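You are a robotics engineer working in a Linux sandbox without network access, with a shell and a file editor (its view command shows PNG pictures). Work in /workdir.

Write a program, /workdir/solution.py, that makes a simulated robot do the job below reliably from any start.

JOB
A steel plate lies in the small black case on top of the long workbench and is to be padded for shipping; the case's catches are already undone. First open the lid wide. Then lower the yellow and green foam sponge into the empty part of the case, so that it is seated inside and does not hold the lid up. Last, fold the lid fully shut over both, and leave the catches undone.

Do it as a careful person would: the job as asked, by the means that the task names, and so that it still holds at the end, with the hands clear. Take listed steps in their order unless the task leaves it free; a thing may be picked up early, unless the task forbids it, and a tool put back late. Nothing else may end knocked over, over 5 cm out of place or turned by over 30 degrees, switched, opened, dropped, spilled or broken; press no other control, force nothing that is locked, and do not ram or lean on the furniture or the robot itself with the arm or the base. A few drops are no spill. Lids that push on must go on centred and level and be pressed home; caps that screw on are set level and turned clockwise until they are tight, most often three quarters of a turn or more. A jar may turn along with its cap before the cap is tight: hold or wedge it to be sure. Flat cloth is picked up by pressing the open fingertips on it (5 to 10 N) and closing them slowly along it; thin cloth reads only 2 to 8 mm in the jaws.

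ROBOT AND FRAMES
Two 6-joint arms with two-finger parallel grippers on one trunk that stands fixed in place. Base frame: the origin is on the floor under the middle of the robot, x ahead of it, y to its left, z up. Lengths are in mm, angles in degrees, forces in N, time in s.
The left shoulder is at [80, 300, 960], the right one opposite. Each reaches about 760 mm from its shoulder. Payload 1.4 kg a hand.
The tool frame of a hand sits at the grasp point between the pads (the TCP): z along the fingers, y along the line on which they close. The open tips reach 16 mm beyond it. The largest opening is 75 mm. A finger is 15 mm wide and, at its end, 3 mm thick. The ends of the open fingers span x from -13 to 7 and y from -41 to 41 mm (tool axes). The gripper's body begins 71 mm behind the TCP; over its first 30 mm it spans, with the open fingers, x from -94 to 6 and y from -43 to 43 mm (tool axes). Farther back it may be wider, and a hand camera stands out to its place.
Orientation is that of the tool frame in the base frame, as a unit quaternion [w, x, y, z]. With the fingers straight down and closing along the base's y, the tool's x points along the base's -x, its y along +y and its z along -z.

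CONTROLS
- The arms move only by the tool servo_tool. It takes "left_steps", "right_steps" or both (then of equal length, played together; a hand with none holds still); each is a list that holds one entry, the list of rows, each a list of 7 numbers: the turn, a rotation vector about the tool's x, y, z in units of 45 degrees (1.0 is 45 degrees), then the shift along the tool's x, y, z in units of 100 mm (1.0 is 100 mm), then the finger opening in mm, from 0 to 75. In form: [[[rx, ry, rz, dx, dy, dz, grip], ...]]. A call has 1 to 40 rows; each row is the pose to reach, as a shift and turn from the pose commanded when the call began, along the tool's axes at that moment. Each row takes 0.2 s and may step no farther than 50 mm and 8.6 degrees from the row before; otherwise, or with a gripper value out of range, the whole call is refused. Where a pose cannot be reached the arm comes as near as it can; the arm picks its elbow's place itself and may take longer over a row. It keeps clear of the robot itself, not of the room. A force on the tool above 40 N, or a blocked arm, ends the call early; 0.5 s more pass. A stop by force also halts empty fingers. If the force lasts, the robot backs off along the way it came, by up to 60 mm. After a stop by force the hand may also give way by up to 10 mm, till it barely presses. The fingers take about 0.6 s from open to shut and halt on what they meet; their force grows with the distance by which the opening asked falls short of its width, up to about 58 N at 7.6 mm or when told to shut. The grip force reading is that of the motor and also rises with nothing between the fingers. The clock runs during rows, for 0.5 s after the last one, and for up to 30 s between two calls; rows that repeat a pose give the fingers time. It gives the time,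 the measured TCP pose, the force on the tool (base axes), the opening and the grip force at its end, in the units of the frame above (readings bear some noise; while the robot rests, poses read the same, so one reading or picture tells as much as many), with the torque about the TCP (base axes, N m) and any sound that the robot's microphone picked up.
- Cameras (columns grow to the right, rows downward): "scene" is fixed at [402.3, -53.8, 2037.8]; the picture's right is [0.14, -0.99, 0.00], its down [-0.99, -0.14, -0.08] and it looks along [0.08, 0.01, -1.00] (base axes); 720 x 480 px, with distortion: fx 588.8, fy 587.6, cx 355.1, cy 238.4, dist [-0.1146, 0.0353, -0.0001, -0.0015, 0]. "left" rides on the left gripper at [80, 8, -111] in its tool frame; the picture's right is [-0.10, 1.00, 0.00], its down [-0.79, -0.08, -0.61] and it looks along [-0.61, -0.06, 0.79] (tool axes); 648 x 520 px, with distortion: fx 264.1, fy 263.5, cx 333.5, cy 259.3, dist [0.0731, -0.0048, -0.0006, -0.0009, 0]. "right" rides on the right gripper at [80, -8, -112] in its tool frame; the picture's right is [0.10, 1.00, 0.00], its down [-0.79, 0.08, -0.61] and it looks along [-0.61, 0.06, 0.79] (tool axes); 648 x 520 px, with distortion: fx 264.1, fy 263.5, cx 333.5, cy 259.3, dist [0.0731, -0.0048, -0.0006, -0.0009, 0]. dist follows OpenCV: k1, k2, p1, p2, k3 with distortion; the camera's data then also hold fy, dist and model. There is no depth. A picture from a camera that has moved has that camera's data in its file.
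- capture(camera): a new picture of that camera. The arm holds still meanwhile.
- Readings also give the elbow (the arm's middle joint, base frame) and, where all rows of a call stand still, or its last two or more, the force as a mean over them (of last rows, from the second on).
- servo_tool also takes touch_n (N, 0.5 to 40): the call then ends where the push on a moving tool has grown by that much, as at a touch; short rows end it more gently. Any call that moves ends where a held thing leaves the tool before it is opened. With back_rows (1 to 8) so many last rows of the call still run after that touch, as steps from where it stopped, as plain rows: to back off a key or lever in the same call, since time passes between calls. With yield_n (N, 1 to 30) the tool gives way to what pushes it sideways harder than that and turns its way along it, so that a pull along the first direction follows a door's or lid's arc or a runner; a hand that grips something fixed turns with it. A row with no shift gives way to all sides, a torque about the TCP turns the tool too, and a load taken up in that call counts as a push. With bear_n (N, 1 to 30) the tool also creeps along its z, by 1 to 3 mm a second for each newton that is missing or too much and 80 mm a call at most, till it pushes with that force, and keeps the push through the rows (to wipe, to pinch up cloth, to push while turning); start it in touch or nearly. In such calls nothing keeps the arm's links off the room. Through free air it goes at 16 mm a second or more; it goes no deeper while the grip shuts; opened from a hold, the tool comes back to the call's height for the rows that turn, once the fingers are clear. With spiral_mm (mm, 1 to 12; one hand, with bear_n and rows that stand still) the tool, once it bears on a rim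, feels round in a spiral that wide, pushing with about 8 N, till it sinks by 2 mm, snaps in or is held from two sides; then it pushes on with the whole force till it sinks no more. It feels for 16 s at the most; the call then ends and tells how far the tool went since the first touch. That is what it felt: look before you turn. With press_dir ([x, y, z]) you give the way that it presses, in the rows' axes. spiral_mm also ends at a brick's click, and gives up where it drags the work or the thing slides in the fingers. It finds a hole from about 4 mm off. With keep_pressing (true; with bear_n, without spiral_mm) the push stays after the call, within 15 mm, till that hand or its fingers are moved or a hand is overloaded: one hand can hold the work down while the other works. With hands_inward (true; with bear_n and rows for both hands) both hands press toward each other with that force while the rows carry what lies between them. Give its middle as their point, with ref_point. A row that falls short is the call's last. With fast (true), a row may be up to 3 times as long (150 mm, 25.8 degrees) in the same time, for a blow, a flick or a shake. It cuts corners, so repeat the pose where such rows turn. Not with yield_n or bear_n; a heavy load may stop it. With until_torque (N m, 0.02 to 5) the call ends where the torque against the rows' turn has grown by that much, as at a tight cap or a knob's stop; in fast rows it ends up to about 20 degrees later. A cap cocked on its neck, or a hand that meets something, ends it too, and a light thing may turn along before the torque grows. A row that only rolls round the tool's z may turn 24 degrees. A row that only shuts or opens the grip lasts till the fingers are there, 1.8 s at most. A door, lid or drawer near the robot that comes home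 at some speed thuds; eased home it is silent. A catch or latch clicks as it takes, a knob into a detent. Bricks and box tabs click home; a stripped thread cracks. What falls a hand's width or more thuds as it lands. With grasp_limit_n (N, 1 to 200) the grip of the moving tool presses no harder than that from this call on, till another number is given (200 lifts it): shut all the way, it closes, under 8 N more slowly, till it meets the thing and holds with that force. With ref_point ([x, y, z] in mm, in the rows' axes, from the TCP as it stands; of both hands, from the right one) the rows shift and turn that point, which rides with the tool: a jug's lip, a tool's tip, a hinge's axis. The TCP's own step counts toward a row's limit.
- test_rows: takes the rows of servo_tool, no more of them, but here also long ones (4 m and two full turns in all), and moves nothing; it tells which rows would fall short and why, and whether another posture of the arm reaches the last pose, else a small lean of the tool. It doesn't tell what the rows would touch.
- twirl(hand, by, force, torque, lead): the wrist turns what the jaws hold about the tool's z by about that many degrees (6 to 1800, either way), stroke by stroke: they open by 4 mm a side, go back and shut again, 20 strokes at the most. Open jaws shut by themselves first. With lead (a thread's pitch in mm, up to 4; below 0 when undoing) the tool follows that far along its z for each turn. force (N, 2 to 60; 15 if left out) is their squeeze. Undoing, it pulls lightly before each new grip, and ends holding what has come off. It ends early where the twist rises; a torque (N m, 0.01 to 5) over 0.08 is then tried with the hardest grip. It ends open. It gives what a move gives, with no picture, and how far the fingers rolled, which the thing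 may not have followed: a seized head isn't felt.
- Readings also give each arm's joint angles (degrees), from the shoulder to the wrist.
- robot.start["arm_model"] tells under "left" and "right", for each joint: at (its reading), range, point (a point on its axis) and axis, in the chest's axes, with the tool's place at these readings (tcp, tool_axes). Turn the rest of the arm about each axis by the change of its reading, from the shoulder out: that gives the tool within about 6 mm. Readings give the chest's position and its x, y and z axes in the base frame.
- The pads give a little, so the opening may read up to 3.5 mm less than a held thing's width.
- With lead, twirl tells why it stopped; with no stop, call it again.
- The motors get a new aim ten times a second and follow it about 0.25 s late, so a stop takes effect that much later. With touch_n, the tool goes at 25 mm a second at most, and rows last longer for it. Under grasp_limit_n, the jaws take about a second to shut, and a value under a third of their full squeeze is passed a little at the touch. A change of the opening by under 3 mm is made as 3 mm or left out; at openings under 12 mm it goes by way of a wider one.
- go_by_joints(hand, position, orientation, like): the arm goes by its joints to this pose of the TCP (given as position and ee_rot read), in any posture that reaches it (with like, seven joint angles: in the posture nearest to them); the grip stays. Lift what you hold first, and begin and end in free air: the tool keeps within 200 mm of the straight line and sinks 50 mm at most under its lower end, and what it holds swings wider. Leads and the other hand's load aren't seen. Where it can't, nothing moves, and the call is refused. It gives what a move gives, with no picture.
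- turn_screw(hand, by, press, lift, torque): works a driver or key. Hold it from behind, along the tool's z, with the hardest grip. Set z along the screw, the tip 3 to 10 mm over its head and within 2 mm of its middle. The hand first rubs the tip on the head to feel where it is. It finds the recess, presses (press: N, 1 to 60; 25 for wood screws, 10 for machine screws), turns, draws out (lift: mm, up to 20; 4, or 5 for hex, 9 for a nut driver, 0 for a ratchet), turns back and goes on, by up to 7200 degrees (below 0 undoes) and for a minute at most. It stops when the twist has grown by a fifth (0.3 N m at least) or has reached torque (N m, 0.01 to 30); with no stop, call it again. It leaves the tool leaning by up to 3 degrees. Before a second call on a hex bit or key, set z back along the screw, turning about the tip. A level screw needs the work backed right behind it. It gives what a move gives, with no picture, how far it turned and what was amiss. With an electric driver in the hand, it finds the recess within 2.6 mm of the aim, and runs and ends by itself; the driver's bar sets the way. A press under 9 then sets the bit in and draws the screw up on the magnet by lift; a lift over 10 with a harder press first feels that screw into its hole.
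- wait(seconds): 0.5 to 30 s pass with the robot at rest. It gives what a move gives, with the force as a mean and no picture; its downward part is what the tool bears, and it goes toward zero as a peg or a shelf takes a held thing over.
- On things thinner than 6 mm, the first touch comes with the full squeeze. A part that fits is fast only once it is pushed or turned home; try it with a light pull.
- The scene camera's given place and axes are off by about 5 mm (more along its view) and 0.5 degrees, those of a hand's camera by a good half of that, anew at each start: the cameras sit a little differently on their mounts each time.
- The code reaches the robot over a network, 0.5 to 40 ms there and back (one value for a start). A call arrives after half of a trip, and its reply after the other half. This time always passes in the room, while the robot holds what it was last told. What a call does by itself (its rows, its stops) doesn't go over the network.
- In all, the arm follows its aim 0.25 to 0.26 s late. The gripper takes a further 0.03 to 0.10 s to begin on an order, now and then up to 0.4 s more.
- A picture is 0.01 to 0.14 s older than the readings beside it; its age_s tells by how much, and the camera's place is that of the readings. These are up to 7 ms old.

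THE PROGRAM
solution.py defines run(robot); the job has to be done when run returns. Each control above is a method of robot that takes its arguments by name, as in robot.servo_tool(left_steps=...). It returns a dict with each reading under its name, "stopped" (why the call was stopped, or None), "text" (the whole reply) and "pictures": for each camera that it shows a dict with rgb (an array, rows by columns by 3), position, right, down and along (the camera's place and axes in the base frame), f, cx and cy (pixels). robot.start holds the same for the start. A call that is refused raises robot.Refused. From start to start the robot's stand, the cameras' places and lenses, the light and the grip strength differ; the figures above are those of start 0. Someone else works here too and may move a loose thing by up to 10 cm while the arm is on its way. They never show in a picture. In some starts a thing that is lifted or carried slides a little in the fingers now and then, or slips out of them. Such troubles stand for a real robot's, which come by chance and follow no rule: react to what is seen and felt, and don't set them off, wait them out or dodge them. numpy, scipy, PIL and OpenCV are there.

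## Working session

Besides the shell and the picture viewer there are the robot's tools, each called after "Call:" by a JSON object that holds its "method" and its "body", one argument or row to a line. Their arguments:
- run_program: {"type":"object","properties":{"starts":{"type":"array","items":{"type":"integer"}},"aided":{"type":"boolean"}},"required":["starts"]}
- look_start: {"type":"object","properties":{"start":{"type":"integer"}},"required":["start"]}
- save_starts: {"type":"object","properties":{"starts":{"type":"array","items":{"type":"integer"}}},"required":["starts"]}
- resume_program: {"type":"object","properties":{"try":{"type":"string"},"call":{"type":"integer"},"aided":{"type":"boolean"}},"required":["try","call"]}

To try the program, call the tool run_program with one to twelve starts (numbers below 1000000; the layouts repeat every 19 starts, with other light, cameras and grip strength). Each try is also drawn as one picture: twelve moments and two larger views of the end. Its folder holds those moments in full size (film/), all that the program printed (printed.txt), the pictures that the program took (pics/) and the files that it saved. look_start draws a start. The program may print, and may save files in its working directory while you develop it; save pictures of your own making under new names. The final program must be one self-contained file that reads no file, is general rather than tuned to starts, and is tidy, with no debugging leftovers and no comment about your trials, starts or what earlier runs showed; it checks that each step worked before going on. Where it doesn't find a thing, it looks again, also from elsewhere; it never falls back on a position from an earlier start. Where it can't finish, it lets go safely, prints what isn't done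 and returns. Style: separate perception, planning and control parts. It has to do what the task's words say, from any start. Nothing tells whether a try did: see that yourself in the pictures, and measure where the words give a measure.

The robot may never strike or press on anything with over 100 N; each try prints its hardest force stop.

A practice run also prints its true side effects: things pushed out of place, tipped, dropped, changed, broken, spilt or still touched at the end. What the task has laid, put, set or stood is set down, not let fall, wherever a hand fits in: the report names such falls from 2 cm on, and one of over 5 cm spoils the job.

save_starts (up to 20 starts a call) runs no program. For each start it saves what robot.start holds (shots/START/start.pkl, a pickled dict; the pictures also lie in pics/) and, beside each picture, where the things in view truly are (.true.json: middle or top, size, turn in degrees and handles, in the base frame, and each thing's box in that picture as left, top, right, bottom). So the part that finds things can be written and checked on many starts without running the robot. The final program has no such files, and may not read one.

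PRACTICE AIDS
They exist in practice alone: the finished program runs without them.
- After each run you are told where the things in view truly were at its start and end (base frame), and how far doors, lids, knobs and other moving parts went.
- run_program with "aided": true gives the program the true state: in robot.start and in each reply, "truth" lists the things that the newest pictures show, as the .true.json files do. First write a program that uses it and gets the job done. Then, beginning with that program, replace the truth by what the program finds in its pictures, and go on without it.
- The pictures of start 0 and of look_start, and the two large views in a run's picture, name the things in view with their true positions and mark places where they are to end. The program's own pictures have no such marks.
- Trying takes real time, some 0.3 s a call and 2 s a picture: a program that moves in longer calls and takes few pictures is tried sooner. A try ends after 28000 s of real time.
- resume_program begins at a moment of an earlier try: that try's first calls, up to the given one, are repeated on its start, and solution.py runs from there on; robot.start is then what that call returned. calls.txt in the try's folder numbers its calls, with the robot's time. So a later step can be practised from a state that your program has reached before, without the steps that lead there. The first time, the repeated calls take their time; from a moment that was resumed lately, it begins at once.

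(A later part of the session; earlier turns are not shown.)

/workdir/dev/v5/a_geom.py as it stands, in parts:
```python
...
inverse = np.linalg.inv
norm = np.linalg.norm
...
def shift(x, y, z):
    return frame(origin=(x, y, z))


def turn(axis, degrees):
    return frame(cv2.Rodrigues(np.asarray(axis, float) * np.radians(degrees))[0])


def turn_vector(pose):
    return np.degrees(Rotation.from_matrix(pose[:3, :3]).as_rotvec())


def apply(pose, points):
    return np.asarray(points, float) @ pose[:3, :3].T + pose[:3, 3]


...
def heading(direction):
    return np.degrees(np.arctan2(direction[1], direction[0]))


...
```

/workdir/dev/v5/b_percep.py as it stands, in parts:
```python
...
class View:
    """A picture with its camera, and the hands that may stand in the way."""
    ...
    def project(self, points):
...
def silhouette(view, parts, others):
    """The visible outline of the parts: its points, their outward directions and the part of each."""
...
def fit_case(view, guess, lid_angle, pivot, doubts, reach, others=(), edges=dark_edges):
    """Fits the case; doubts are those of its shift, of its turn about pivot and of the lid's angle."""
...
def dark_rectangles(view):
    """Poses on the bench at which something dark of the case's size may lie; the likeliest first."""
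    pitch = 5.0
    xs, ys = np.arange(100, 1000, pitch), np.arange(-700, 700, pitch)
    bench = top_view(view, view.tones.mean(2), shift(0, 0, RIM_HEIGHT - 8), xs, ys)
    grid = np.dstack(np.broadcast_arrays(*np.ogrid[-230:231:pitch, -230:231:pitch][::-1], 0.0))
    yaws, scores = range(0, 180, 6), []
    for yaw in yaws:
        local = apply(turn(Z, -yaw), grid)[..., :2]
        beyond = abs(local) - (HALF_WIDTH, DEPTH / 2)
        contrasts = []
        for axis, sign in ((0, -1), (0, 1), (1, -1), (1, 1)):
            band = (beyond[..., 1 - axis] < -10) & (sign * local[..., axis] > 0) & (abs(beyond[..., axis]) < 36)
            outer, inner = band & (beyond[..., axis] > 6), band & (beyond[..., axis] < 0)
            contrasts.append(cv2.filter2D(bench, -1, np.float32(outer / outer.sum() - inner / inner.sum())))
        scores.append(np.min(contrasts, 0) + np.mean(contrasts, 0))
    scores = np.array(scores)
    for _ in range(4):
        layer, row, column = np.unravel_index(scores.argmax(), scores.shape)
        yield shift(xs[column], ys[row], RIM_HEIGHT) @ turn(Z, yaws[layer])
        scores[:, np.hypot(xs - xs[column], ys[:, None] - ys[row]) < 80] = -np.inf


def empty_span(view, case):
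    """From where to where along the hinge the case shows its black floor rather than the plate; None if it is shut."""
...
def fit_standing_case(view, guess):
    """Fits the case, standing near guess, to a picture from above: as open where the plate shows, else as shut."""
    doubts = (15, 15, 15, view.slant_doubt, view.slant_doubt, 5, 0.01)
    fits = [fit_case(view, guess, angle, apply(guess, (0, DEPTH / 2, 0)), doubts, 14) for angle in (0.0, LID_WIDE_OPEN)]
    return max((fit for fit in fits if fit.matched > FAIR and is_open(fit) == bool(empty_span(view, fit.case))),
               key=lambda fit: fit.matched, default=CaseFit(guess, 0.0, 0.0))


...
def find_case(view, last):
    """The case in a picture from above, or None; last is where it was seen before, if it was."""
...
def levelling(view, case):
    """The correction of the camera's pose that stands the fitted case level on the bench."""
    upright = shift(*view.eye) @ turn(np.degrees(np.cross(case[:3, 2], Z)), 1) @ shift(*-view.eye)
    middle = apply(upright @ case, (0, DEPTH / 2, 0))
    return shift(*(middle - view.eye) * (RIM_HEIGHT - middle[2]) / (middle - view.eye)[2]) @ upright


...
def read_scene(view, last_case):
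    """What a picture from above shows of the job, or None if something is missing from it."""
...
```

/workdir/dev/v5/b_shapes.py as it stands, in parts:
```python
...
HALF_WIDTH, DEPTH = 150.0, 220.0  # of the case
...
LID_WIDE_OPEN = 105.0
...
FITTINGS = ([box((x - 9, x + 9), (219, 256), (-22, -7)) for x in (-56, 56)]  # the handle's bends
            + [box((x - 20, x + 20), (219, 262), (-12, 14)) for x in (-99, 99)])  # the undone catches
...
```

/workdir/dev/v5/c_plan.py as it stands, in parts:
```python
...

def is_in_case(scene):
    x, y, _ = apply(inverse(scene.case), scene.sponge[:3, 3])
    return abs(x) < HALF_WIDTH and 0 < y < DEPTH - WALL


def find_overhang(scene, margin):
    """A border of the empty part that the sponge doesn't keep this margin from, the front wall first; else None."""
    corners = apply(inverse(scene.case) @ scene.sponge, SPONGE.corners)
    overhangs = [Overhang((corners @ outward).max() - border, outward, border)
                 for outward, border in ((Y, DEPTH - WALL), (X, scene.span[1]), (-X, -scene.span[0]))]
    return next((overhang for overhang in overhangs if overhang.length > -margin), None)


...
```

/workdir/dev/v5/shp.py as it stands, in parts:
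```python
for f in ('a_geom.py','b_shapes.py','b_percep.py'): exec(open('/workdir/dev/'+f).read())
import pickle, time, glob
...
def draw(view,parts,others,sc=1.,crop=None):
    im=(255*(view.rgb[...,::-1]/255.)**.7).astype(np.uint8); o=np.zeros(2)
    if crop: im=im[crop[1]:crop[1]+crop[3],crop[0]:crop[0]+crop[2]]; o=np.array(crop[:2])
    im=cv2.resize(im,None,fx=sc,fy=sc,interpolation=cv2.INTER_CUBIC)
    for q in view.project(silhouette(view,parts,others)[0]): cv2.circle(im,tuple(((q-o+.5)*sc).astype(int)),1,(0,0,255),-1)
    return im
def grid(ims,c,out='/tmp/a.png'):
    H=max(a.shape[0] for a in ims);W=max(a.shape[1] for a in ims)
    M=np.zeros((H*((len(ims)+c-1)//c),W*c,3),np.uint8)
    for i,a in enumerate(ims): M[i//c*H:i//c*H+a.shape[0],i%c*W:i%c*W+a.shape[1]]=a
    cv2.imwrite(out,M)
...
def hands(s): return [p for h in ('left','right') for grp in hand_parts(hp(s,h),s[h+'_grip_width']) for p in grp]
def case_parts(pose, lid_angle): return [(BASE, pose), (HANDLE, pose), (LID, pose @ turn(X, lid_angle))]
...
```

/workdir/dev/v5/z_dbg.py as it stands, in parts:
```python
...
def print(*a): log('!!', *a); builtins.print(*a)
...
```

```bash
cd /workdir; grep -nE -A3 'find_case None' runs/032_start682219/log.txt | cut -c1-130; cat > /tmp/v13.py <<'E'
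exec(open('/workdir/dev/shp.py').read()); exec(open('/workdir/dev/c_plan.py').read())
from multiprocessing import Pool
def work(d):
    fs=sorted(glob.glob(d+'/snap*_scene.pkl'))
    s=pickle.load(open(fs[0],'rb')); v=View(s['pictures']['scene'],hands(s)); G=read_scene(v,None).case; o=[]
    for f in fs:
        s=pickle.load(open(f,'rb')); v=View(s['pictures']['scene'],hands(s))
        op=bool(empty_span(v,G)); r=[op]
        for edges in (dark_edges,black_edges):
            g=fit_case(v,G,105*op,apply(G,(0,110,0)),(15,15,15,.01,.01,5,.01),14,(),edges)
            c=levelling(v,g.case)@g.case; r+=[g.matched,norm(apply(c,(0,110,0))-apply(G,(0,110,0)))]
        w=[fit_case(v,G@shift(x,y,0)@turn(Z,a),105*op,apply(G,(0,110,0)),(15,15,15,.01,.01,5,.01),14,(),black_edges) for x,y,a in ((70,0,0),(-70,0,0),(0,70,0),(0,-70,0),(0,220,180),(0,0,30))[:6-2*(not op)]]
        r.append(max([g.matched for g in w if norm(g.case[:2,3]-G[:2,3])>15]+[0]))
        o.append(r)
    return o
ds=sorted(glob.glob('/workdir/runs/029_start*')+glob.glob('/workdir/runs/032_start*')+glob.glob('/workdir/runs/021_start*'))
with Pool(2) as p: R=np.array(sum(p.map(work,ds,1),[]),float)
for op in (0,1):
    A=R[R[:,0]==op]; print('open' if op else 'shut',len(A)); print(np.percentile(A[:,1:],[0,10,50,90,100],axis=0)); print('best of both',np.sort(A[:,[1,3]].max(1))[:8])
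E
OMP_NUM_THREADS=1 python3 /tmp/v13.py
```

```text
5:    find_case None
6-#6 t8.3 l [ 370  130 1116] e[0 0 1] 0.2 g75.0/0.1 el64
7:    find_case None
8-    find_case [ 578.7 -105.   935.5] 27.8 ang -0 m 0.98
9-#9 t14.6 l [ 269  400 1018] e[-1  0  3] 0.7 g75.0/0.1 el106
10-#10 t19.4 r [ 299  -98 1070] e[ 2 -2  2] 0.6 g58.0/0.0 el154multiprocessing.pool.RemoteTraceback: 
"""
Traceback (most recent call last):
  File "/tmp/v13.py", line 5, in work
    s=pickle.load(open(fs[0],'rb')); v=View(s['pictures']['scene'],hands(s)); G=read_scene(v,None).case; o=[]
                                                                                ^^^^^^^^^^^^^^^^^^^^^^^
AttributeError: 'NoneType' object has no attribute 'case'
"""

The above exception was the direct cause of the following exception:

Traceback (most recent call last):
  File "/tmp/v13.py", line 17, in <module>
    with Pool(2) as p: R=np.array(sum(p.map(work,ds,1),[]),float)
                                      ~~~~~^^^^^^^^^^^
AttributeError: 'NoneType' object has no attribute 'case'
```

```bash
cd /workdir; grep find_case runs/032_start682219/log.txt; cat > /tmp/v14.py <<'E'
exec(open('/workdir/dev/shp.py').read()); exec(open('/workdir/dev/c_plan.py').read())
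fs=sorted(glob.glob('/workdir/runs/032_start682219/snap*_scene.pkl'))
s=pickle.load(open(fs[0],'rb')); v=View(s['pictures']['scene'],hands(s))
C=shift(582,-117,958)@turn(Z,28)
for m in dark_rectangles(v):
  for flip in (0,180):
    g=m@turn(Z,flip)@shift(0,-DEPTH/2,0)
    f=fit_case(v,g,0,m[:3,3],(15,15,15,.01,.01,5,.01),14); b=fit_case(v,g,0,m[:3,3],(15,15,15,.01,.01,5,.01),14,(),black_edges)
    print(g[:3,3],heading(g[:3,0]).round(),f.matched.round(2),f.case[:3,3],b.matched.round(2),b.case[:3,3],empty_span(v,f.case))
f=fit_case(v,C,0,apply(C,(0,110,0)),(15,15,15,.01,.01,5,.01),14); print(f.matched,f.case[:3,3],empty_span(v,f.case))
c=v.project(apply(f.case,(0,110,0))).astype(int)
grid([v.rgb[...,::-1],draw(v,case_parts(f.case,0),[(x,f.case) for x in FITTINGS],2.4,(c[0]-110,c[1]-100,220,200))],2)
E
python3 /tmp/v14.py
```

```text
    find_case None
    find_case None
    find_case [ 578.7 -105.   935.5] 27.8 ang -0 m 0.98
    find_case [ 577.6 -126.4  945.6] 27.4 ang 105 m 0.84
    find_case [ 577.2 -127.   948.1] 27.4 ang 105 m 0.84
    find_case [ 575.  -127.2  963.7] 27.6 ang -0 m 0.95
[ 151.5 -280.6  958. ] 174.0 0.23 [ 155.15 -284.04  954.26] 0.16 [ 148.16 -280.94  959.47] (np.float64(-145.0), np.float64(49.0))
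[ 128.5 -499.4  958. ] -6.0 0.12 [ 135.58 -499.79  956.31] 0.06 [ 125.52 -498.36  959.93] (np.float64(-43.0), np.float64(145.0))
[133.99 590.38 958.  ] 18.0 0.29 [130.84 586.82 956.01] 0.25 [129.75 585.71 955.45] (np.float64(-55.0), np.float64(145.0))
[ 66.01 799.62 958.  ] -162.0 0.39 [ 62.03 796.8  956.9 ] 0.37 [ 61.06 796.03 956.54] (np.float64(-145.0), np.float64(55.0))
[210. 150. 958.] 90.0 0.49 [204.96 148.71 965.64] 0.34 [204.76 148.12 962.33] None
[-10. 150. 958.] -90.0 0.39 [-15.62 143.31 966.8 ] 0.32 [-16.95 143.35 965.2 ] None
[210. 230. 958.] 90.0 0.61 [202.89 207.07 959.6 ] 0.44 [201.4  210.9  950.69] None
[-10. 230. 958.] -90.0 0.47 [-18.07 212.58 957.91] 0.39 [-18.81 214.46 954.46] None
0.9111111111111111 [ 575.24 -127.28  963.85] None
```

View /tmp/a.png

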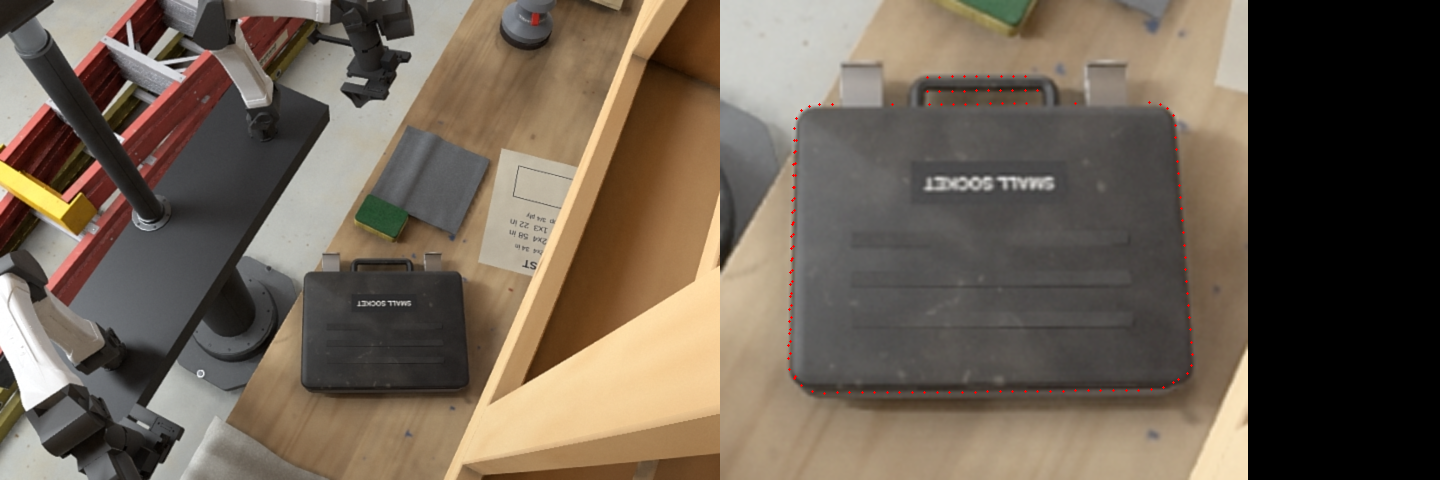

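```bash
cd /workdir; python3 - <<'E'
p='dev/b_percep.py'; s=open(p).read()
s=s.replace('''    scores = np.array(scores)
    for _ in range(4):
''','''    scores = np.array(scores)
    scores[..., xs < 250] = -np.inf  # the robot's own black stand
    for _ in range(6):
''')
open(p,'w').write(s)
E
cat > /tmp/v13.py <<'E'
exec(open('/workdir/dev/shp.py').read()); exec(open('/workdir/dev/c_plan.py').read())
from multiprocessing import Pool
import itertools
def work(d):
    fs=sorted(glob.glob(d+'/snap*_scene.pkl'))
    if not fs: return []
    s=pickle.load(open(fs[0],'rb')); v=View(s['pictures']['scene'],hands(s)); sc=read_scene(v,None)
    if sc is None: print('NONE',d); return []
    G=sc.case; o=[]
    rank=next((i for i,m in enumerate(dark_rectangles(v)) if norm(m[:2,3]-apply(G,(0,110,0))[:2])<40),9)
    if rank or sc.is_open: print(d,'rank',rank,sc.is_open,G[:3,3])
    for f in fs[:3]:
        s=pickle.load(open(f,'rb')); v=View(s['pictures']['scene'],hands(s))
        op=bool(empty_span(v,G)); r=[op]
        for edges in (dark_edges,black_edges):
            g=fit_case(v,G,105*op,apply(G,(0,110,0)),(15,15,15,.01,.01,5,.01),14,(),edges)
            c=levelling(v,g.case)@g.case; r+=[g.matched,norm(apply(c,(0,110,0))-apply(G,(0,110,0)))]
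        w=[fit_case(v,G@shift(x,y,0)@turn(Z,a),105*op,apply(G,(0,110,0)),(15,15,15,.01,.01,5,.01),14,(),black_edges) for x,y,a in ((70,0,0),(0,-70,0),(0,220,180))[:2+op]]
        r.append(max([g.matched for g in w if norm(g.case[:2,3]-G[:2,3])>15]+[0]))
        o.append(r)
    return o
ds=sorted(sum([glob.glob(f'/workdir/runs/{r}_start*') for r in ('029','032','021','019','020')],[]))
with Pool(2) as p: R=np.array(sum(p.map(work,ds,1),[]),float)
for op in (0,1):
    A=R[R[:,0]==op]; print('open' if op else 'shut',len(A)); print(np.percentile(A[:,1:],[0,10,50,90,100],axis=0)); print('best of both',np.sort(A[:,[1,3]].max(1))[:8])
E
OMP_NUM_THREADS=1 python3 /tmp/v13.py
```

```text
/workdir/runs/029_start5003 rank 1 False [ 631.1  -174.38  958.  ]
/workdir/runs/021_start31415 rank 2 False [ 595.61 -112.41  958.  ]
/workdir/runs/029_start16180 rank 1 False [ 588.83 -123.48  958.  ]
shut 49
[[ 0.72  0.01  0.67  0.65  0.29]
 [ 0.95  0.02  0.73  0.97  0.31]
 [ 0.98  0.05  0.95  1.36  0.36]
 [ 1.    0.16  0.97  3.09  0.43]
 [ 1.   11.18  0.99 11.52  0.48]]
best of both [0.72 0.92 0.93 0.94 0.94 0.95 0.95 0.95]
open 95
[[0.76 0.16 0.79 0.21 0.32]
 [0.89 0.54 0.93 0.79 0.35]
 [0.97 1.14 0.96 1.37 0.39]
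 [0.99 3.   0.99 2.15 0.49]
 [1.   5.1  1.   4.02 0.54]]
best of both [0.79 0.8  0.88 0.89 0.91 0.91 0.92 0.92]
```

```bash
cd /workdir; python3 - <<'E'
p='dev/b_percep.py'; s=open(p).read()
old="    fits = [fit_case(view, guess, angle, apply(guess, (0, DEPTH / 2, 0)), doubts, 14) for angle in (0.0, LID_WIDE_OPEN)]\n"
new="""    fits = [fit_case(view, guess, angle, apply(guess, (0, DEPTH / 2, 0)), doubts, 14, edges=edges)
            for angle, edges in product((0.0, LID_WIDE_OPEN), (dark_edges, black_edges))]
"""
assert old in s; s=s.replace(old,new); open(p,'w').write(s)
E
cat > /tmp/v15.py <<'E'
import pickle,glob,time,numpy as np
from multiprocessing import Pool
def load(d):
    g={}
    for f in ('a_geom.py','b_shapes.py','b_percep.py','c_plan.py'): exec(open(d+f).read(),g)
    return g
O,N=load('/workdir/dev/v5/'),load('/workdir/dev/')
exec(open('/workdir/dev/shp.py').read())
def work(d):
    out=[]; last={0:None,1:None}
    for f in sorted(glob.glob(d+'/snap*_scene.pkl')):
        s=pickle.load(open(f,'rb')); r=[]
        for k,g in enumerate((O,N)):
            t=time.time(); sc=g['read_scene'](g['View'](s['pictures']['scene'],hands(s)),last[k]); t=time.time()-t
            if sc: last[k]=sc.case
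            r.append((sc,t))
        (a,ta),(b,tb)=r
        if (a is None) or (b is None) or a.is_open!=b.is_open: print(f[14:],a and a.is_open,b and b.is_open,flush=True); continue
        e=[norm(a.case[:3,3]-b.case[:3,3]),norm(turn_vector(inverse(a.case)@b.case)),0,0,ta,tb]
        if a.is_open:
            e[2]=norm(a.sponge[:3,3]-b.sponge[:3,3]); e[3]=abs(np.subtract(a.span,b.span)).max()
            x,y=[(g['is_in_case'](c),bool(g['find_overhang'](c,3))) for g,c in ((O,a),(N,b))]
            if x!=y: print(f[14:],'verdict',x,y,flush=True)
        out.append(e)
    return out
ds=sorted(sum([glob.glob(f'/workdir/runs/{r}_start*') for r in ('029','032','026','027')],[]))
with Pool(2) as p: R=np.array(sum(p.map(work,ds,1),[]),float)
print(len(R)); print(np.percentile(R,[50,90,100],axis=0))
E
OMP_NUM_THREADS=1 timeout 570 python3 /tmp/v15.py
```

```text
032_start648709/snap033_scene.pkl True False
032_start648709/snap061_scene.pkl True False
032_start682219/snap005_scene.pkl None False
032_start682219/snap007_scene.pkl None False
032_start682219/snap037_scene.pkl None True
032_start682219/snap064_scene.pkl None True
032_start682219/snap089_scene.pkl None False
143
[[  0.03   0.01   0.     0.     0.76   0.89]
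 [  1.81   0.29   1.99   2.     1.66   1.44]
 [732.69 151.97   4.22   2.     2.85   6.16]]
```

```bash
cd /workdir; cat > /tmp/v16.py <<'E'
exec(open('/workdir/dev/shp.py').read()); exec(open('/workdir/dev/c_plan.py').read())
fs=sorted(glob.glob('/workdir/runs/032_start648709/snap*_scene.pkl'))
s=pickle.load(open(fs[0],'rb')); v=View(s['pictures']['scene'],hands(s)); G=read_scene(v,None).case; print(G[:3,3])
s=pickle.load(open(fs[1],'rb')); v=View(s['pictures']['scene'],hands(s))
for g in [G]+[m@turn(Z,flip)@shift(0,-DEPTH/2,0) for m in dark_rectangles(v) for flip in (0,180)]:
    F=[fit_case(v,g,a,apply(g,(0,110,0)),(15,15,15,.01,.01,5,.01),14,(),e) for a,e in product((0,105),(dark_edges,black_edges))]
    print(g[:2,3],[(round(float(f.matched),2),len(silhouette(v,case_parts(f.case,f.lid_angle),[])[0])) for f in F],bool(empty_span(v,F[0].case)))
f=find_case(v,G); print(f.case[:3,3],f.lid_angle,f.matched)
t=fit_standing_case(v,G); c=v.project(apply(t.case,(0,60,0))).astype(int)
grid([draw(v,case_parts(f.case,f.lid_angle),[],1),draw(v,case_parts(t.case,t.lid_angle),[(x,t.case) for x in FITTINGS],2,(max(0,c[0]-130),max(0,c[1]-120),260,240))],2)
E
python3 /tmp/v16.py
```

```text
[ 574.67 -125.35  958.  ]
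[ 574.67 -125.35] [(0.91, 147), (0.5, 149), (0.78, 215), (0.79, 216)] True
[ 585. -310.] [(0.39, 132), (0.25, 132), (0.33, 223), (0.21, 223)] False
[585. -90.] [(0.38, 129), (0.23, 129), (0.3, 206), (0.17, 206)] True
[ 619.74 -220.49] [(0.46, 176), (0.38, 178), (0.21, 213), (0.14, 216)] False
[530.26 -19.51] [(0.31, 174), (0.24, 175), (0.48, 211), (0.36, 212)] False
[955. 290.] [(1.0, 21), (1.0, 21), (1.0, 20), (1.0, 20)] False
[955. 510.] [(1.0, 21), (1.0, 21), (0.87, 23), (0.87, 23)] False
[ 345. -130.] [(0.33, 128), (0.25, 128), (0.21, 215), (0.19, 215)] True
[345.  90.] [(0.27, 128), (0.27, 129), (0.27, 212), (0.23, 213)] False
[495.26  10.  ] [(0.1, 131), (0.05, 149), (0.19, 207), (0.11, 206)] True
[304.74 120.  ] [(0.11, 151), (0.07, 151), (0.08, 223), (0.03, 223)] True
[ 960. -420.] [(0.0, 0), (0.0, 0), (0.0, 0), (0.0, 0)] False
[ 960. -200.] [(0.0, 0), (0.0, 0), (0.0, 0), (0.0, 0)] False
[962.42 501.46 956.34] 1.8543610679129593e-06 1.0
```

View /tmp/a.png

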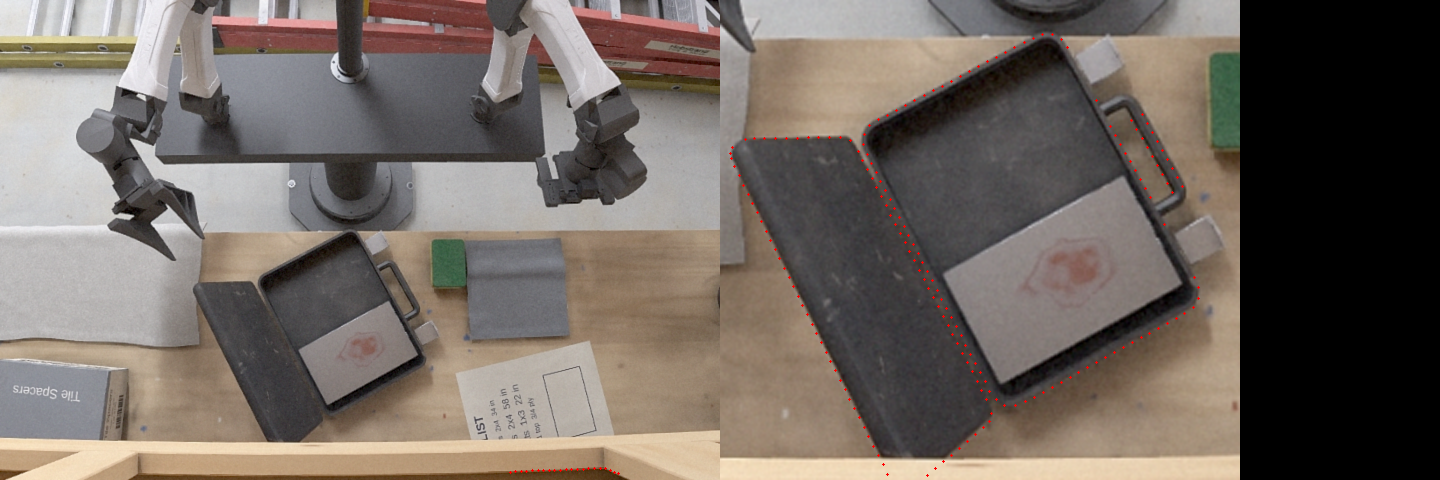

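```bash
cd /workdir; ls; ls dev; cat dev/mkd.sh; cat dev/b_percep.py
```

```text
__pycache__
dev
pics
runs
shots
solution.py
start0
a_geom.py
aft.sh
b_percep.py
b_shapes.py
bench_make.py
bench_run.py
bench_run2.py
bench_run3.py
bench_run4.py
bench_run5.py
c_chain.py
c_plan.py
d_ctrl.py
e1.py
e10.py
e11.py
e2.py
e3.py
e4.py
e5.py
e6.py
e7.py
e8.py
e9.py
e_job.py
lib0.py
lib1.py
lib2.py
mk.sh
mkd.sh
mont.py
ov.py
p.sh
per0.py
shp.py
sum.sh
t1.py
t10.py
t11.py
t12.py
t13.py
t14.py
t15.py
t16.py
t2.py
t3.py
t4.py
t5.py
t6.py
t7.py
t8.py
t9.py
u1.py
u10.py
u11.py
u12.py
u2.py
u3.py
u4.py
u5.py
u6.py
u7.py
u8.py
u9.py
v1
v2
v3
v4
v5
w1.py
w10.py
w11.py
w12.py
w13.py
w14.py
w2.py
w3.py
w4.py
w5.py
w6.py
w7.py
w8.py
w9.py
x1.py
y_drop.py
y_move.py
z_dbg.py
#!/bin/bash
cd /workdir/dev; ./mk.sh a_geom.py b_shapes.py b_percep.py c_plan.py c_chain.py d_ctrl.py e_job.py "$@"


# ======================================================================================
# Perception
# ======================================================================================

Scene = namedtuple("Scene", "case is_open span sponge")  # span: the empty part of the case, along its hinge
CaseFit = namedtuple("CaseFit", "case lid_angle matched")
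GOOD, FAIR, POOR = 0.88, 0.75, 0.6  # shares of an outline that are matched


def greenness(rgb):
    """A map that is 0.5 to 1.5 on the sponge's green and yellow and about 0 on wood, steel, plastic and shadow."""
    excess = np.log(cv2.GaussianBlur(rgb.astype(np.float32), (0, 0), 0.8) + 25) @ np.float32([-2, 4, -2])
    return excess - np.median(excess[::4, ::4])


class View:
    """A picture with its camera, and the hands that may stand in the way."""

    def __init__(self, picture, hands=(), offset=0, fixed=True):
        self.rgb, self.hands = picture["rgb"], hands
        self.slant_doubt = 0.01 if fixed else 4.0
        axes = np.transpose([picture["right"], picture["down"], picture["along"]])
        self.pose = frame(Rotation.from_matrix(axes).as_matrix(), picture["position"] + offset)
        self.eye = self.pose[:3, 3]
        self.focal = np.array([picture["f"], picture.get("fy", picture["f"])])
        self.centre = np.array([picture["cx"], picture["cy"]])
        self.distortion = np.array(picture.get("dist", np.zeros(5)), float)
        self.tones = cv2.GaussianBlur(np.log(self.rgb.astype(np.float32) + 12), (0, 0), 0.7)
        self.green = greenness(self.rgb)
        self.light = float(np.percentile(self.tones.mean(2), 65))  # about the tone of the bench and the wall

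    def project(self, points):
        local = apply(inverse(self.pose), points)
        x, y = np.moveaxis(local[..., :2] / np.maximum(local[..., 2:], 1e-3), -1, 0)
        k1, k2, p1, p2, k3 = self.distortion
        r2 = np.minimum(x * x + y * y, 4.0)
        gain = 1 + r2 * (k1 + r2 * (k2 + r2 * k3))
        return self.centre + self.focal * np.stack([x * gain + 2 * p1 * x * y + p2 * (r2 + 2 * x * x),
                                                    y * gain + 2 * p2 * x * y + p1 * (r2 + 2 * y * y)], -1)

    def ray(self, pixel):
        matrix = np.array([[self.focal[0], 0, self.centre[0]], [0, self.focal[1], self.centre[1]], [0, 0, 1]])
        x, y = cv2.undistortPoints(np.array([[pixel]], float), matrix, self.distortion)[0, 0]
        return self.pose[:3, :3] @ unit((x, y, 1))

    def draw(self, solid, pose):
        mask = np.zeros(self.rgb.shape[:2], np.uint8)
        corners = np.clip(self.project(apply(pose, solid.corners)), -3000, 3000)
        return cv2.fillConvexPoly(mask, cv2.convexHull(np.int32(corners.round())), 1) > 0

    def shows(self, points):
        """For each point, whether it lies in the picture and clear of the hands."""
        pixels = self.project(points)
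        seen = ((pixels > 6) & (pixels < np.array(self.rgb.shape[1::-1]) - 7)).all(-1)
        for solid, pose in self.hands:
            seen &= ~solid.covers(pose, self.eye, points, 2.5)
        return seen

    @staticmethod
    def sample(image, pixels):
        pixels = np.clip(pixels, -1e4, 1e4).astype(np.float32)
        return cv2.remap(image, pixels[..., 0], pixels[..., 1], cv2.INTER_LINEAR, borderMode=cv2.BORDER_REPLICATE)


def dark_edges(view, pixels):
    """How much each place on these outward lines looks like the end of something black."""
    tones = view.sample(view.tones, pixels)
    change = tones[:, 6:] - tones[:, :-6]
    brighter = change.mean(2)
    return np.maximum(brighter, 0) + norm(change - brighter[..., None], axis=2) * (brighter > -0.15)


def black_edges(view, pixels):
    """Like dark_edges, but less exact and blind to the edges within black things and within light ones."""
    blackness = np.clip((view.light - view.sample(view.tones, pixels).max(2)) / 0.8, 0, 1)
    return np.maximum(blackness[:, :-6] - blackness[:, 6:], 0)


def silhouette(view, parts, others):
    """The visible outline of the parts: its points, their outward directions and the part of each."""
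    found = []
    for index, (solid, pose) in enumerate(parts):
        points, normals = solid.outline(pose, view.eye, 5 / view.focal[0])
        seen = view.shows(points)
        for other, place in parts[:index] + parts[index + 1:]:
            seen &= ~other.covers(place, view.eye, points + 1.5 * normals)
        for other, place in others:
            seen &= ~other.covers(place, view.eye, points, 1.5)
        found.append((points[seen], normals[seen], np.full(seen.sum(), index)))
    return [np.concatenate(column) for column in zip(*found)]


def fit_outline(view, model, doubts, edges, reach):
    """Adjusts the numbers that model(numbers) -> (parts, things in the way) takes till its outline lies on the edges.

    doubts are their expected sizes, reach is the first search distance in pixels.
    Returns the numbers and the share of the outline that was matched.
    """
    doubts = np.array(doubts, float)
    numbers, matched = np.zeros(len(doubts)), 0.0
    for reach in np.geomspace(reach, 2, 8).round():
        parts, others = model(numbers)
        points, normals, owners = silhouette(view, parts, others)
        if len(points) < 12:
            return numbers, 0.0
        pixels = view.project(points)
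        outward = view.project(points + 0.5 * normals) - pixels
        outward /= norm(outward, axis=1, keepdims=True) + 1e-9
        offsets = np.arange(-reach - 1.5, reach + 1.6, 0.5)
        strengths = edges(view, pixels[:, None] + offsets[:, None] * outward[:, None])
        offsets = offsets[3:-3]
        best = np.argmax(np.minimum(strengths, 0.7 + 0.2 * strengths) * np.exp(-0.3 * (offsets / reach) ** 2), 1)
        misses, strength = offsets[best], strengths[np.arange(len(best)), best]

        jacobian = np.zeros((len(points), len(numbers)))
        for column, nudge in enumerate(0.1 * np.eye(len(numbers))):
            for index, ((_, before), (_, after)) in enumerate(zip(parts, model(numbers + nudge)[0])):
                own = owners == index
                moved = view.project(apply(after @ inverse(before), points[own])) - pixels[own]
                jacobian[own, column] = (moved * outward[own]).sum(1) / 0.1

        step = np.zeros(len(numbers))
        for scale in np.geomspace(reach, max(0.8, reach / 8), 8):
            weights = (np.clip(strength / 0.4, 0, 1) / (1 + ((misses - jacobian @ step) / scale) ** 2)) ** 2
            weights /= 4 * max(1, scale) ** 2
            step = np.linalg.solve(jacobian.T @ (jacobian * weights[:, None]) + np.diag(doubts ** -2),
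                                   jacobian.T @ (weights * misses) - numbers / doubts ** 2)
        numbers = numbers + step
        matched = np.mean((abs(misses - jacobian @ step) < 1.5) & (strength > 0.2))
    return numbers, matched


def nudged(pose, numbers, pivot):
    """The pose shifted by the first three numbers and turned about pivot by the next three."""
    return shift(*(pivot + numbers[:3])) @ turn(numbers[3:6], 1) @ shift(*-pivot) @ pose


def fit_case(view, guess, lid_angle, pivot, doubts, reach, others=(), edges=dark_edges):
    """Fits the case; doubts are those of its shift, of its turn about pivot and of the lid's angle."""
    def model(numbers):
        pose = nudged(guess, numbers, pivot)
        lid = pose @ turn(X, lid_angle + numbers[6])
        return [(BASE, pose), (HANDLE, pose), (LID, lid)], [*((part, pose) for part in FITTINGS), (HINGE, lid), *others]

    numbers, matched = fit_outline(view, model, doubts, edges, reach)
    return CaseFit(nudged(guess, numbers, pivot), lid_angle + numbers[6], matched)


def first_good(fits, least):
    """The first fit of the case that matches well, else the best if that matches better than least, else None."""
    best = None
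    for fit in fits:
        if fit.matched > GOOD:
            return fit
        if fit.matched > (best.matched if best else least):
            best = fit
    return best


def track_case(view, guess, lid_angles, hand, lid_doubt, others=()):
    """The case as a hand's camera shows it from close by, with the lid near one of the given angles, or None."""
    def fits():
        wide, fine = (18, 18, 12, 4, 4, 4, 0.01), (5, 5, 5, 1.5, 1.5, 1.5, lid_doubt)
        for angle in lid_angles:
            yield fit_case(view, guess, angle, hand, fine, 16, others)
        offsets = 16 * np.vstack([np.zeros(3), np.eye(3), -np.eye(3)])
        for offset, angle, edges in product(offsets, lid_angles, (dark_edges, black_edges)):
            rough = fit_case(view, shift(*offset) @ guess, angle, hand, wide, 55, others, edges)
            yield fit_case(view, rough.case, angle, hand, fine, 10, others)

    return first_good(fits(), POOR)


def shows_lid(view, lid):
    """Whether the picture shows a black strip along the near side of a lid that lies at about this pose."""
    strips = apply(lid, [[(-HALF_WIDTH, y, z) for y in range(100, 171, 5)] for z in (8, 12, 16, 20)])
    return np.median(view.sample(view.tones, view.project(strips)).mean(2), 1).min() < view.light - 0.45


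def fit_mount(picture, pose, opening):
    """How far a hand's camera sits from its given place (tool axes), judged by the fingers that it shows."""
    offset, matched = fit_outline(View(picture), lambda numbers: hand_parts(pose @ shift(*-numbers), opening),
                                  (3.5, 3.5, 3.5), dark_edges, 20)
    return offset, matched


def top_view(view, image, pose, xs, ys):
    """The image resampled on a grid in the x-y plane of pose; rows go with y."""
    return view.sample(image, view.project(apply(pose, np.dstack(np.broadcast_arrays(xs, ys[:, None], 0.0)))))


def dark_rectangles(view):
    """Poses on the bench at which something dark of the case's size may lie; the likeliest first."""
    pitch = 5.0
    xs, ys = np.arange(100, 1000, pitch), np.arange(-700, 700, pitch)
    bench = top_view(view, view.tones.mean(2), shift(0, 0, RIM_HEIGHT - 8), xs, ys)
    grid = np.dstack(np.broadcast_arrays(*np.ogrid[-230:231:pitch, -230:231:pitch][::-1], 0.0))
    yaws, scores = range(0, 180, 6), []
    for yaw in yaws:
        local = apply(turn(Z, -yaw), grid)[..., :2]
        beyond = abs(local) - (HALF_WIDTH, DEPTH / 2)
        contrasts = []
        for axis, sign in ((0, -1), (0, 1), (1, -1), (1, 1)):
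            band = (beyond[..., 1 - axis] < -10) & (sign * local[..., axis] > 0) & (abs(beyond[..., axis]) < 36)
            outer, inner = band & (beyond[..., axis] > 6), band & (beyond[..., axis] < 0)
            contrasts.append(cv2.filter2D(bench, -1, np.float32(outer / outer.sum() - inner / inner.sum())))
        scores.append(np.min(contrasts, 0) + np.mean(contrasts, 0))
    scores = np.array(scores)
    scores[..., xs < 250] = -np.inf  # the robot's own black stand
    for _ in range(6):
        layer, row, column = np.unravel_index(scores.argmax(), scores.shape)
        yield shift(xs[column], ys[row], RIM_HEIGHT) @ turn(Z, yaws[layer])
        scores[:, np.hypot(xs - xs[column], ys[:, None] - ys[row]) < 80] = -np.inf


def empty_span(view, case):
    """From where to where along the hinge the case shows its black floor rather than the plate; None if it is shut."""
    xs, ys = np.arange(WALL - HALF_WIDTH, HALF_WIDTH - WALL + 1, 2), np.arange(40, 190, 4)
    tones, green = (top_view(view, image, case @ shift(0, 0, PLATE_THICKNESS - INNER_HEIGHT), xs, ys)
                    for image in (view.tones.mean(2), view.green))
    profile = np.ma.median(np.ma.masked_where(green > 0.3, tones), 0).filled(tones.mean())
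    steps = [(profile[i:i + 45].mean() - profile[i - 45:i].mean(), i) for i in range(45, len(xs) - 45)]
    rise, edge = max(steps, key=lambda step: abs(step[0]))
    if abs(rise) < 0.35:
        return None
    return (xs[0], xs[edge]) if rise > 0 else (xs[edge], xs[-1])


def fit_standing_case(view, guess):
    """Fits the case, standing near guess, to a picture from above: as open where the plate shows, else as shut."""
    doubts = (15, 15, 15, view.slant_doubt, view.slant_doubt, 5, 0.01)
    fits = [fit_case(view, guess, angle, apply(guess, (0, DEPTH / 2, 0)), doubts, 14, edges=edges)
            for angle, edges in product((0.0, LID_WIDE_OPEN), (dark_edges, black_edges))]
    return max((fit for fit in fits if fit.matched > FAIR and is_open(fit) == bool(empty_span(view, fit.case))),
               key=lambda fit: fit.matched, default=CaseFit(guess, 0.0, 0.0))


def is_open(fit):
    return bool(fit.lid_angle > LID_WIDE_OPEN / 2)


def find_case(view, last):
    """The case in a picture from above, or None; last is where it was seen before, if it was."""
    def likely():
        if last is not None:
            yield last
        for middle, flip in product(dark_rectangles(view), (0, 180)):
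            yield middle @ turn(Z, flip) @ shift(0, -DEPTH / 2, 0)

    def near_last():
        if last is not None:
            for yaw, (x, y) in product((0, -20, 20), sorted(product(range(-105, 106, 35), repeat=2), key=norm)):
                yield last @ shift(x, y + DEPTH / 2, 0) @ turn(Z, yaw) @ shift(0, -DEPTH / 2, 0)

    def best_of(guesses):
        return first_good((fit_standing_case(view, guess) for guess in guesses), FAIR)

    def handle_tone(case):
        xs, ys = np.arange(-45, 46, 5), np.arange(238, 264, 2)
        return top_view(view, view.tones.mean(2), case @ shift(0, 0, -14), xs, ys).mean(1).min()

    fit = best_of(likely()) or best_of(near_last())
    if fit is None or is_open(fit):
        return fit
    return fit._replace(case=min(fit.case, fit.case @ shift(0, DEPTH, 0) @ turn(Z, 180), key=handle_tone))


def levelling(view, case):
    """The correction of the camera's pose that stands the fitted case level on the bench."""
    upright = shift(*view.eye) @ turn(np.degrees(np.cross(case[:3, 2], Z)), 1) @ shift(*-view.eye)
    middle = apply(upright @ case, (0, DEPTH / 2, 0))
    return shift(*(middle - view.eye) * (RIM_HEIGHT - middle[2]) / (middle - view.eye)[2]) @ upright


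def fit_sponge(view, guess, doubts, reach):
    """The sponge's pose and the share of its outline that was matched."""
    drawn = view.draw(SPONGE, guess)
    if not drawn.any():
        return guess, 0.0
    colour = np.clip(view.green / max(0.6, np.percentile(view.green[drawn], 30)), 0, 1)

    def edges(_, pixels):
        level = view.sample(colour, pixels)
        return np.maximum(level[:, :-6] - level[:, 6:], 0)

    def model(numbers):
        return [(SPONGE, nudged(guess, numbers, guess[:3, 3]))], []

    numbers, matched = fit_outline(view, model, doubts, edges, reach)
    return nudged(guess, numbers, guess[:3, 3]), matched


def sponge_patches(view):
    """The masks of the patches that have the sponge's colour."""
    count, labels, stats, _ = cv2.connectedComponentsWithStats(np.uint8(view.green > 0.4))
    return [labels == index for index in range(1, count) if stats[index, cv2.CC_STAT_AREA] > 250]


def centroid(mask):
    return np.argwhere(mask).mean(0)[::-1]


def cover_patch(view, patch, attitude, heights):
    """The sponge in this attitude, set so that it covers the patch, its middle within heights; and their overlap."""
    pixel = middle = centroid(patch)
    distance = view.focal[0] * np.sqrt(4 * SPONGE_HALF[0] * SPONGE_HALF[1] / patch.sum())
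    for _ in range(4):
        ray = view.ray(pixel)
        distance = np.clip(distance, *sorted((np.array(heights) - view.eye[2]) / min(ray[2], -0.01)))
        pose = shift(*view.eye + distance * ray) @ attitude
        drawn = view.draw(SPONGE, pose)
        if distance < 70 or not drawn.any():
            return pose, 0.0
        pixel = pixel + middle - centroid(drawn)
        distance *= np.sqrt(drawn.sum() / patch.sum())
    return pose, (drawn & patch).sum() / (drawn | patch).sum()


def find_sponge(view, near, within, heights, doubts, pitches):
    """The pose of the sponge, its middle within these heights and not far from near, or None."""
    guesses = [cover_patch(view, patch, turn(Z, yaw) @ turn(Y, pitch), heights)
               for patch, yaw, pitch in product(sponge_patches(view), range(0, 180, 15), pitches)]
    guesses = sorted((guess for guess in guesses if guess[1] > 0.5 and norm(guess[0][:2, 3] - near[:2]) < within),
                     key=lambda guess: -guess[1])
    sponge, matched = max((fit_sponge(view, pose, doubts, reach) for pose, _ in guesses[:6] for reach in (6, 18)),
                          key=lambda fit: fit[1], default=(None, 0))
    return sponge if matched > FAIR else None


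def read_scene(view, last_case):
    """What a picture from above shows of the job, or None if something is missing from it."""
    fit = find_case(view, last_case)
    if fit is None:
        return None
    level = levelling(view, fit.case)
    if not is_open(fit):
        return Scene(level @ fit.case, False, None, None)
    heights = fit.case[2, 3] - INNER_HEIGHT + SPONGE_HALF[2] + view.slant_doubt * np.array([-5, 5])
    for pitches, slant in (((0,), view.slant_doubt), ((-25, 25), 15)):
        doubts = (10, 10, 1 + 5 * view.slant_doubt, slant, slant, 10)
        sponge = find_sponge(view, apply(fit.case, (0, DEPTH, 0)), 450, heights, doubts, pitches)
        if sponge is not None:
            return Scene(level @ fit.case, True, empty_span(view, fit.case), level @ sponge)
    return None


def held_patch(view, sponge):
    """The pixel in the middle of the squeezed sponge that the hand holds at about this pose, or None."""
    drawn = view.draw(SPONGE, sponge)
    patches = [patch for patch in sponge_patches(view) if (patch & drawn).sum() > 0.1 * drawn.sum()]
    return centroid(np.any(patches, 0)) if patches else None
```

```bash
cd /workdir; cat /tmp/v15.py; diff dev/v5/b_percep.py dev/b_percep.py
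```

```text
import pickle,glob,time,numpy as np
from multiprocessing import Pool
def load(d):
    g={}
    for f in ('a_geom.py','b_shapes.py','b_percep.py','c_plan.py'): exec(open(d+f).read(),g)
    return g
O,N=load('/workdir/dev/v5/'),load('/workdir/dev/')
exec(open('/workdir/dev/shp.py').read())
def work(d):
    out=[]; last={0:None,1:None}
    for f in sorted(glob.glob(d+'/snap*_scene.pkl')):
        s=pickle.load(open(f,'rb')); r=[]
        for k,g in enumerate((O,N)):
            t=time.time(); sc=g['read_scene'](g['View'](s['pictures']['scene'],hands(s)),last[k]); t=time.time()-t
            if sc: last[k]=sc.case
            r.append((sc,t))
        (a,ta),(b,tb)=r
        if (a is None) or (b is None) or a.is_open!=b.is_open: print(f[14:],a and a.is_open,b and b.is_open,flush=True); continue
        e=[norm(a.case[:3,3]-b.case[:3,3]),norm(turn_vector(inverse(a.case)@b.case)),0,0,ta,tb]
        if a.is_open:
            e[2]=norm(a.sponge[:3,3]-b.sponge[:3,3]); e[3]=abs(np.subtract(a.span,b.span)).max()
            x,y=[(g['is_in_case'](c),bool(g['find_overhang'](c,3))) for g,c in ((O,a),(N,b))]
            if x!=y: print(f[14:],'verdict',x,y,flush=True)
        out.append(e)
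    return out
ds=sorted(sum([glob.glob(f'/workdir/runs/{r}_start*') for r in ('029','032','026','027')],[]))
with Pool(2) as p: R=np.array(sum(p.map(work,ds,1),[]),float)
print(len(R)); print(np.percentile(R,[50,90,100],axis=0))
211c211,212
<     for _ in range(4):
---
>     scores[..., xs < 250] = -np.inf  # the robot's own black stand
>     for _ in range(6):
233c234,235
<     fits = [fit_case(view, guess, angle, apply(guess, (0, DEPTH / 2, 0)), doubts, 14) for angle in (0.0, LID_WIDE_OPEN)]
---
>     fits = [fit_case(view, guess, angle, apply(guess, (0, DEPTH / 2, 0)), doubts, 14, edges=edges)
>             for angle, edges in product((0.0, LID_WIDE_OPEN), (dark_edges, black_edges))]
```

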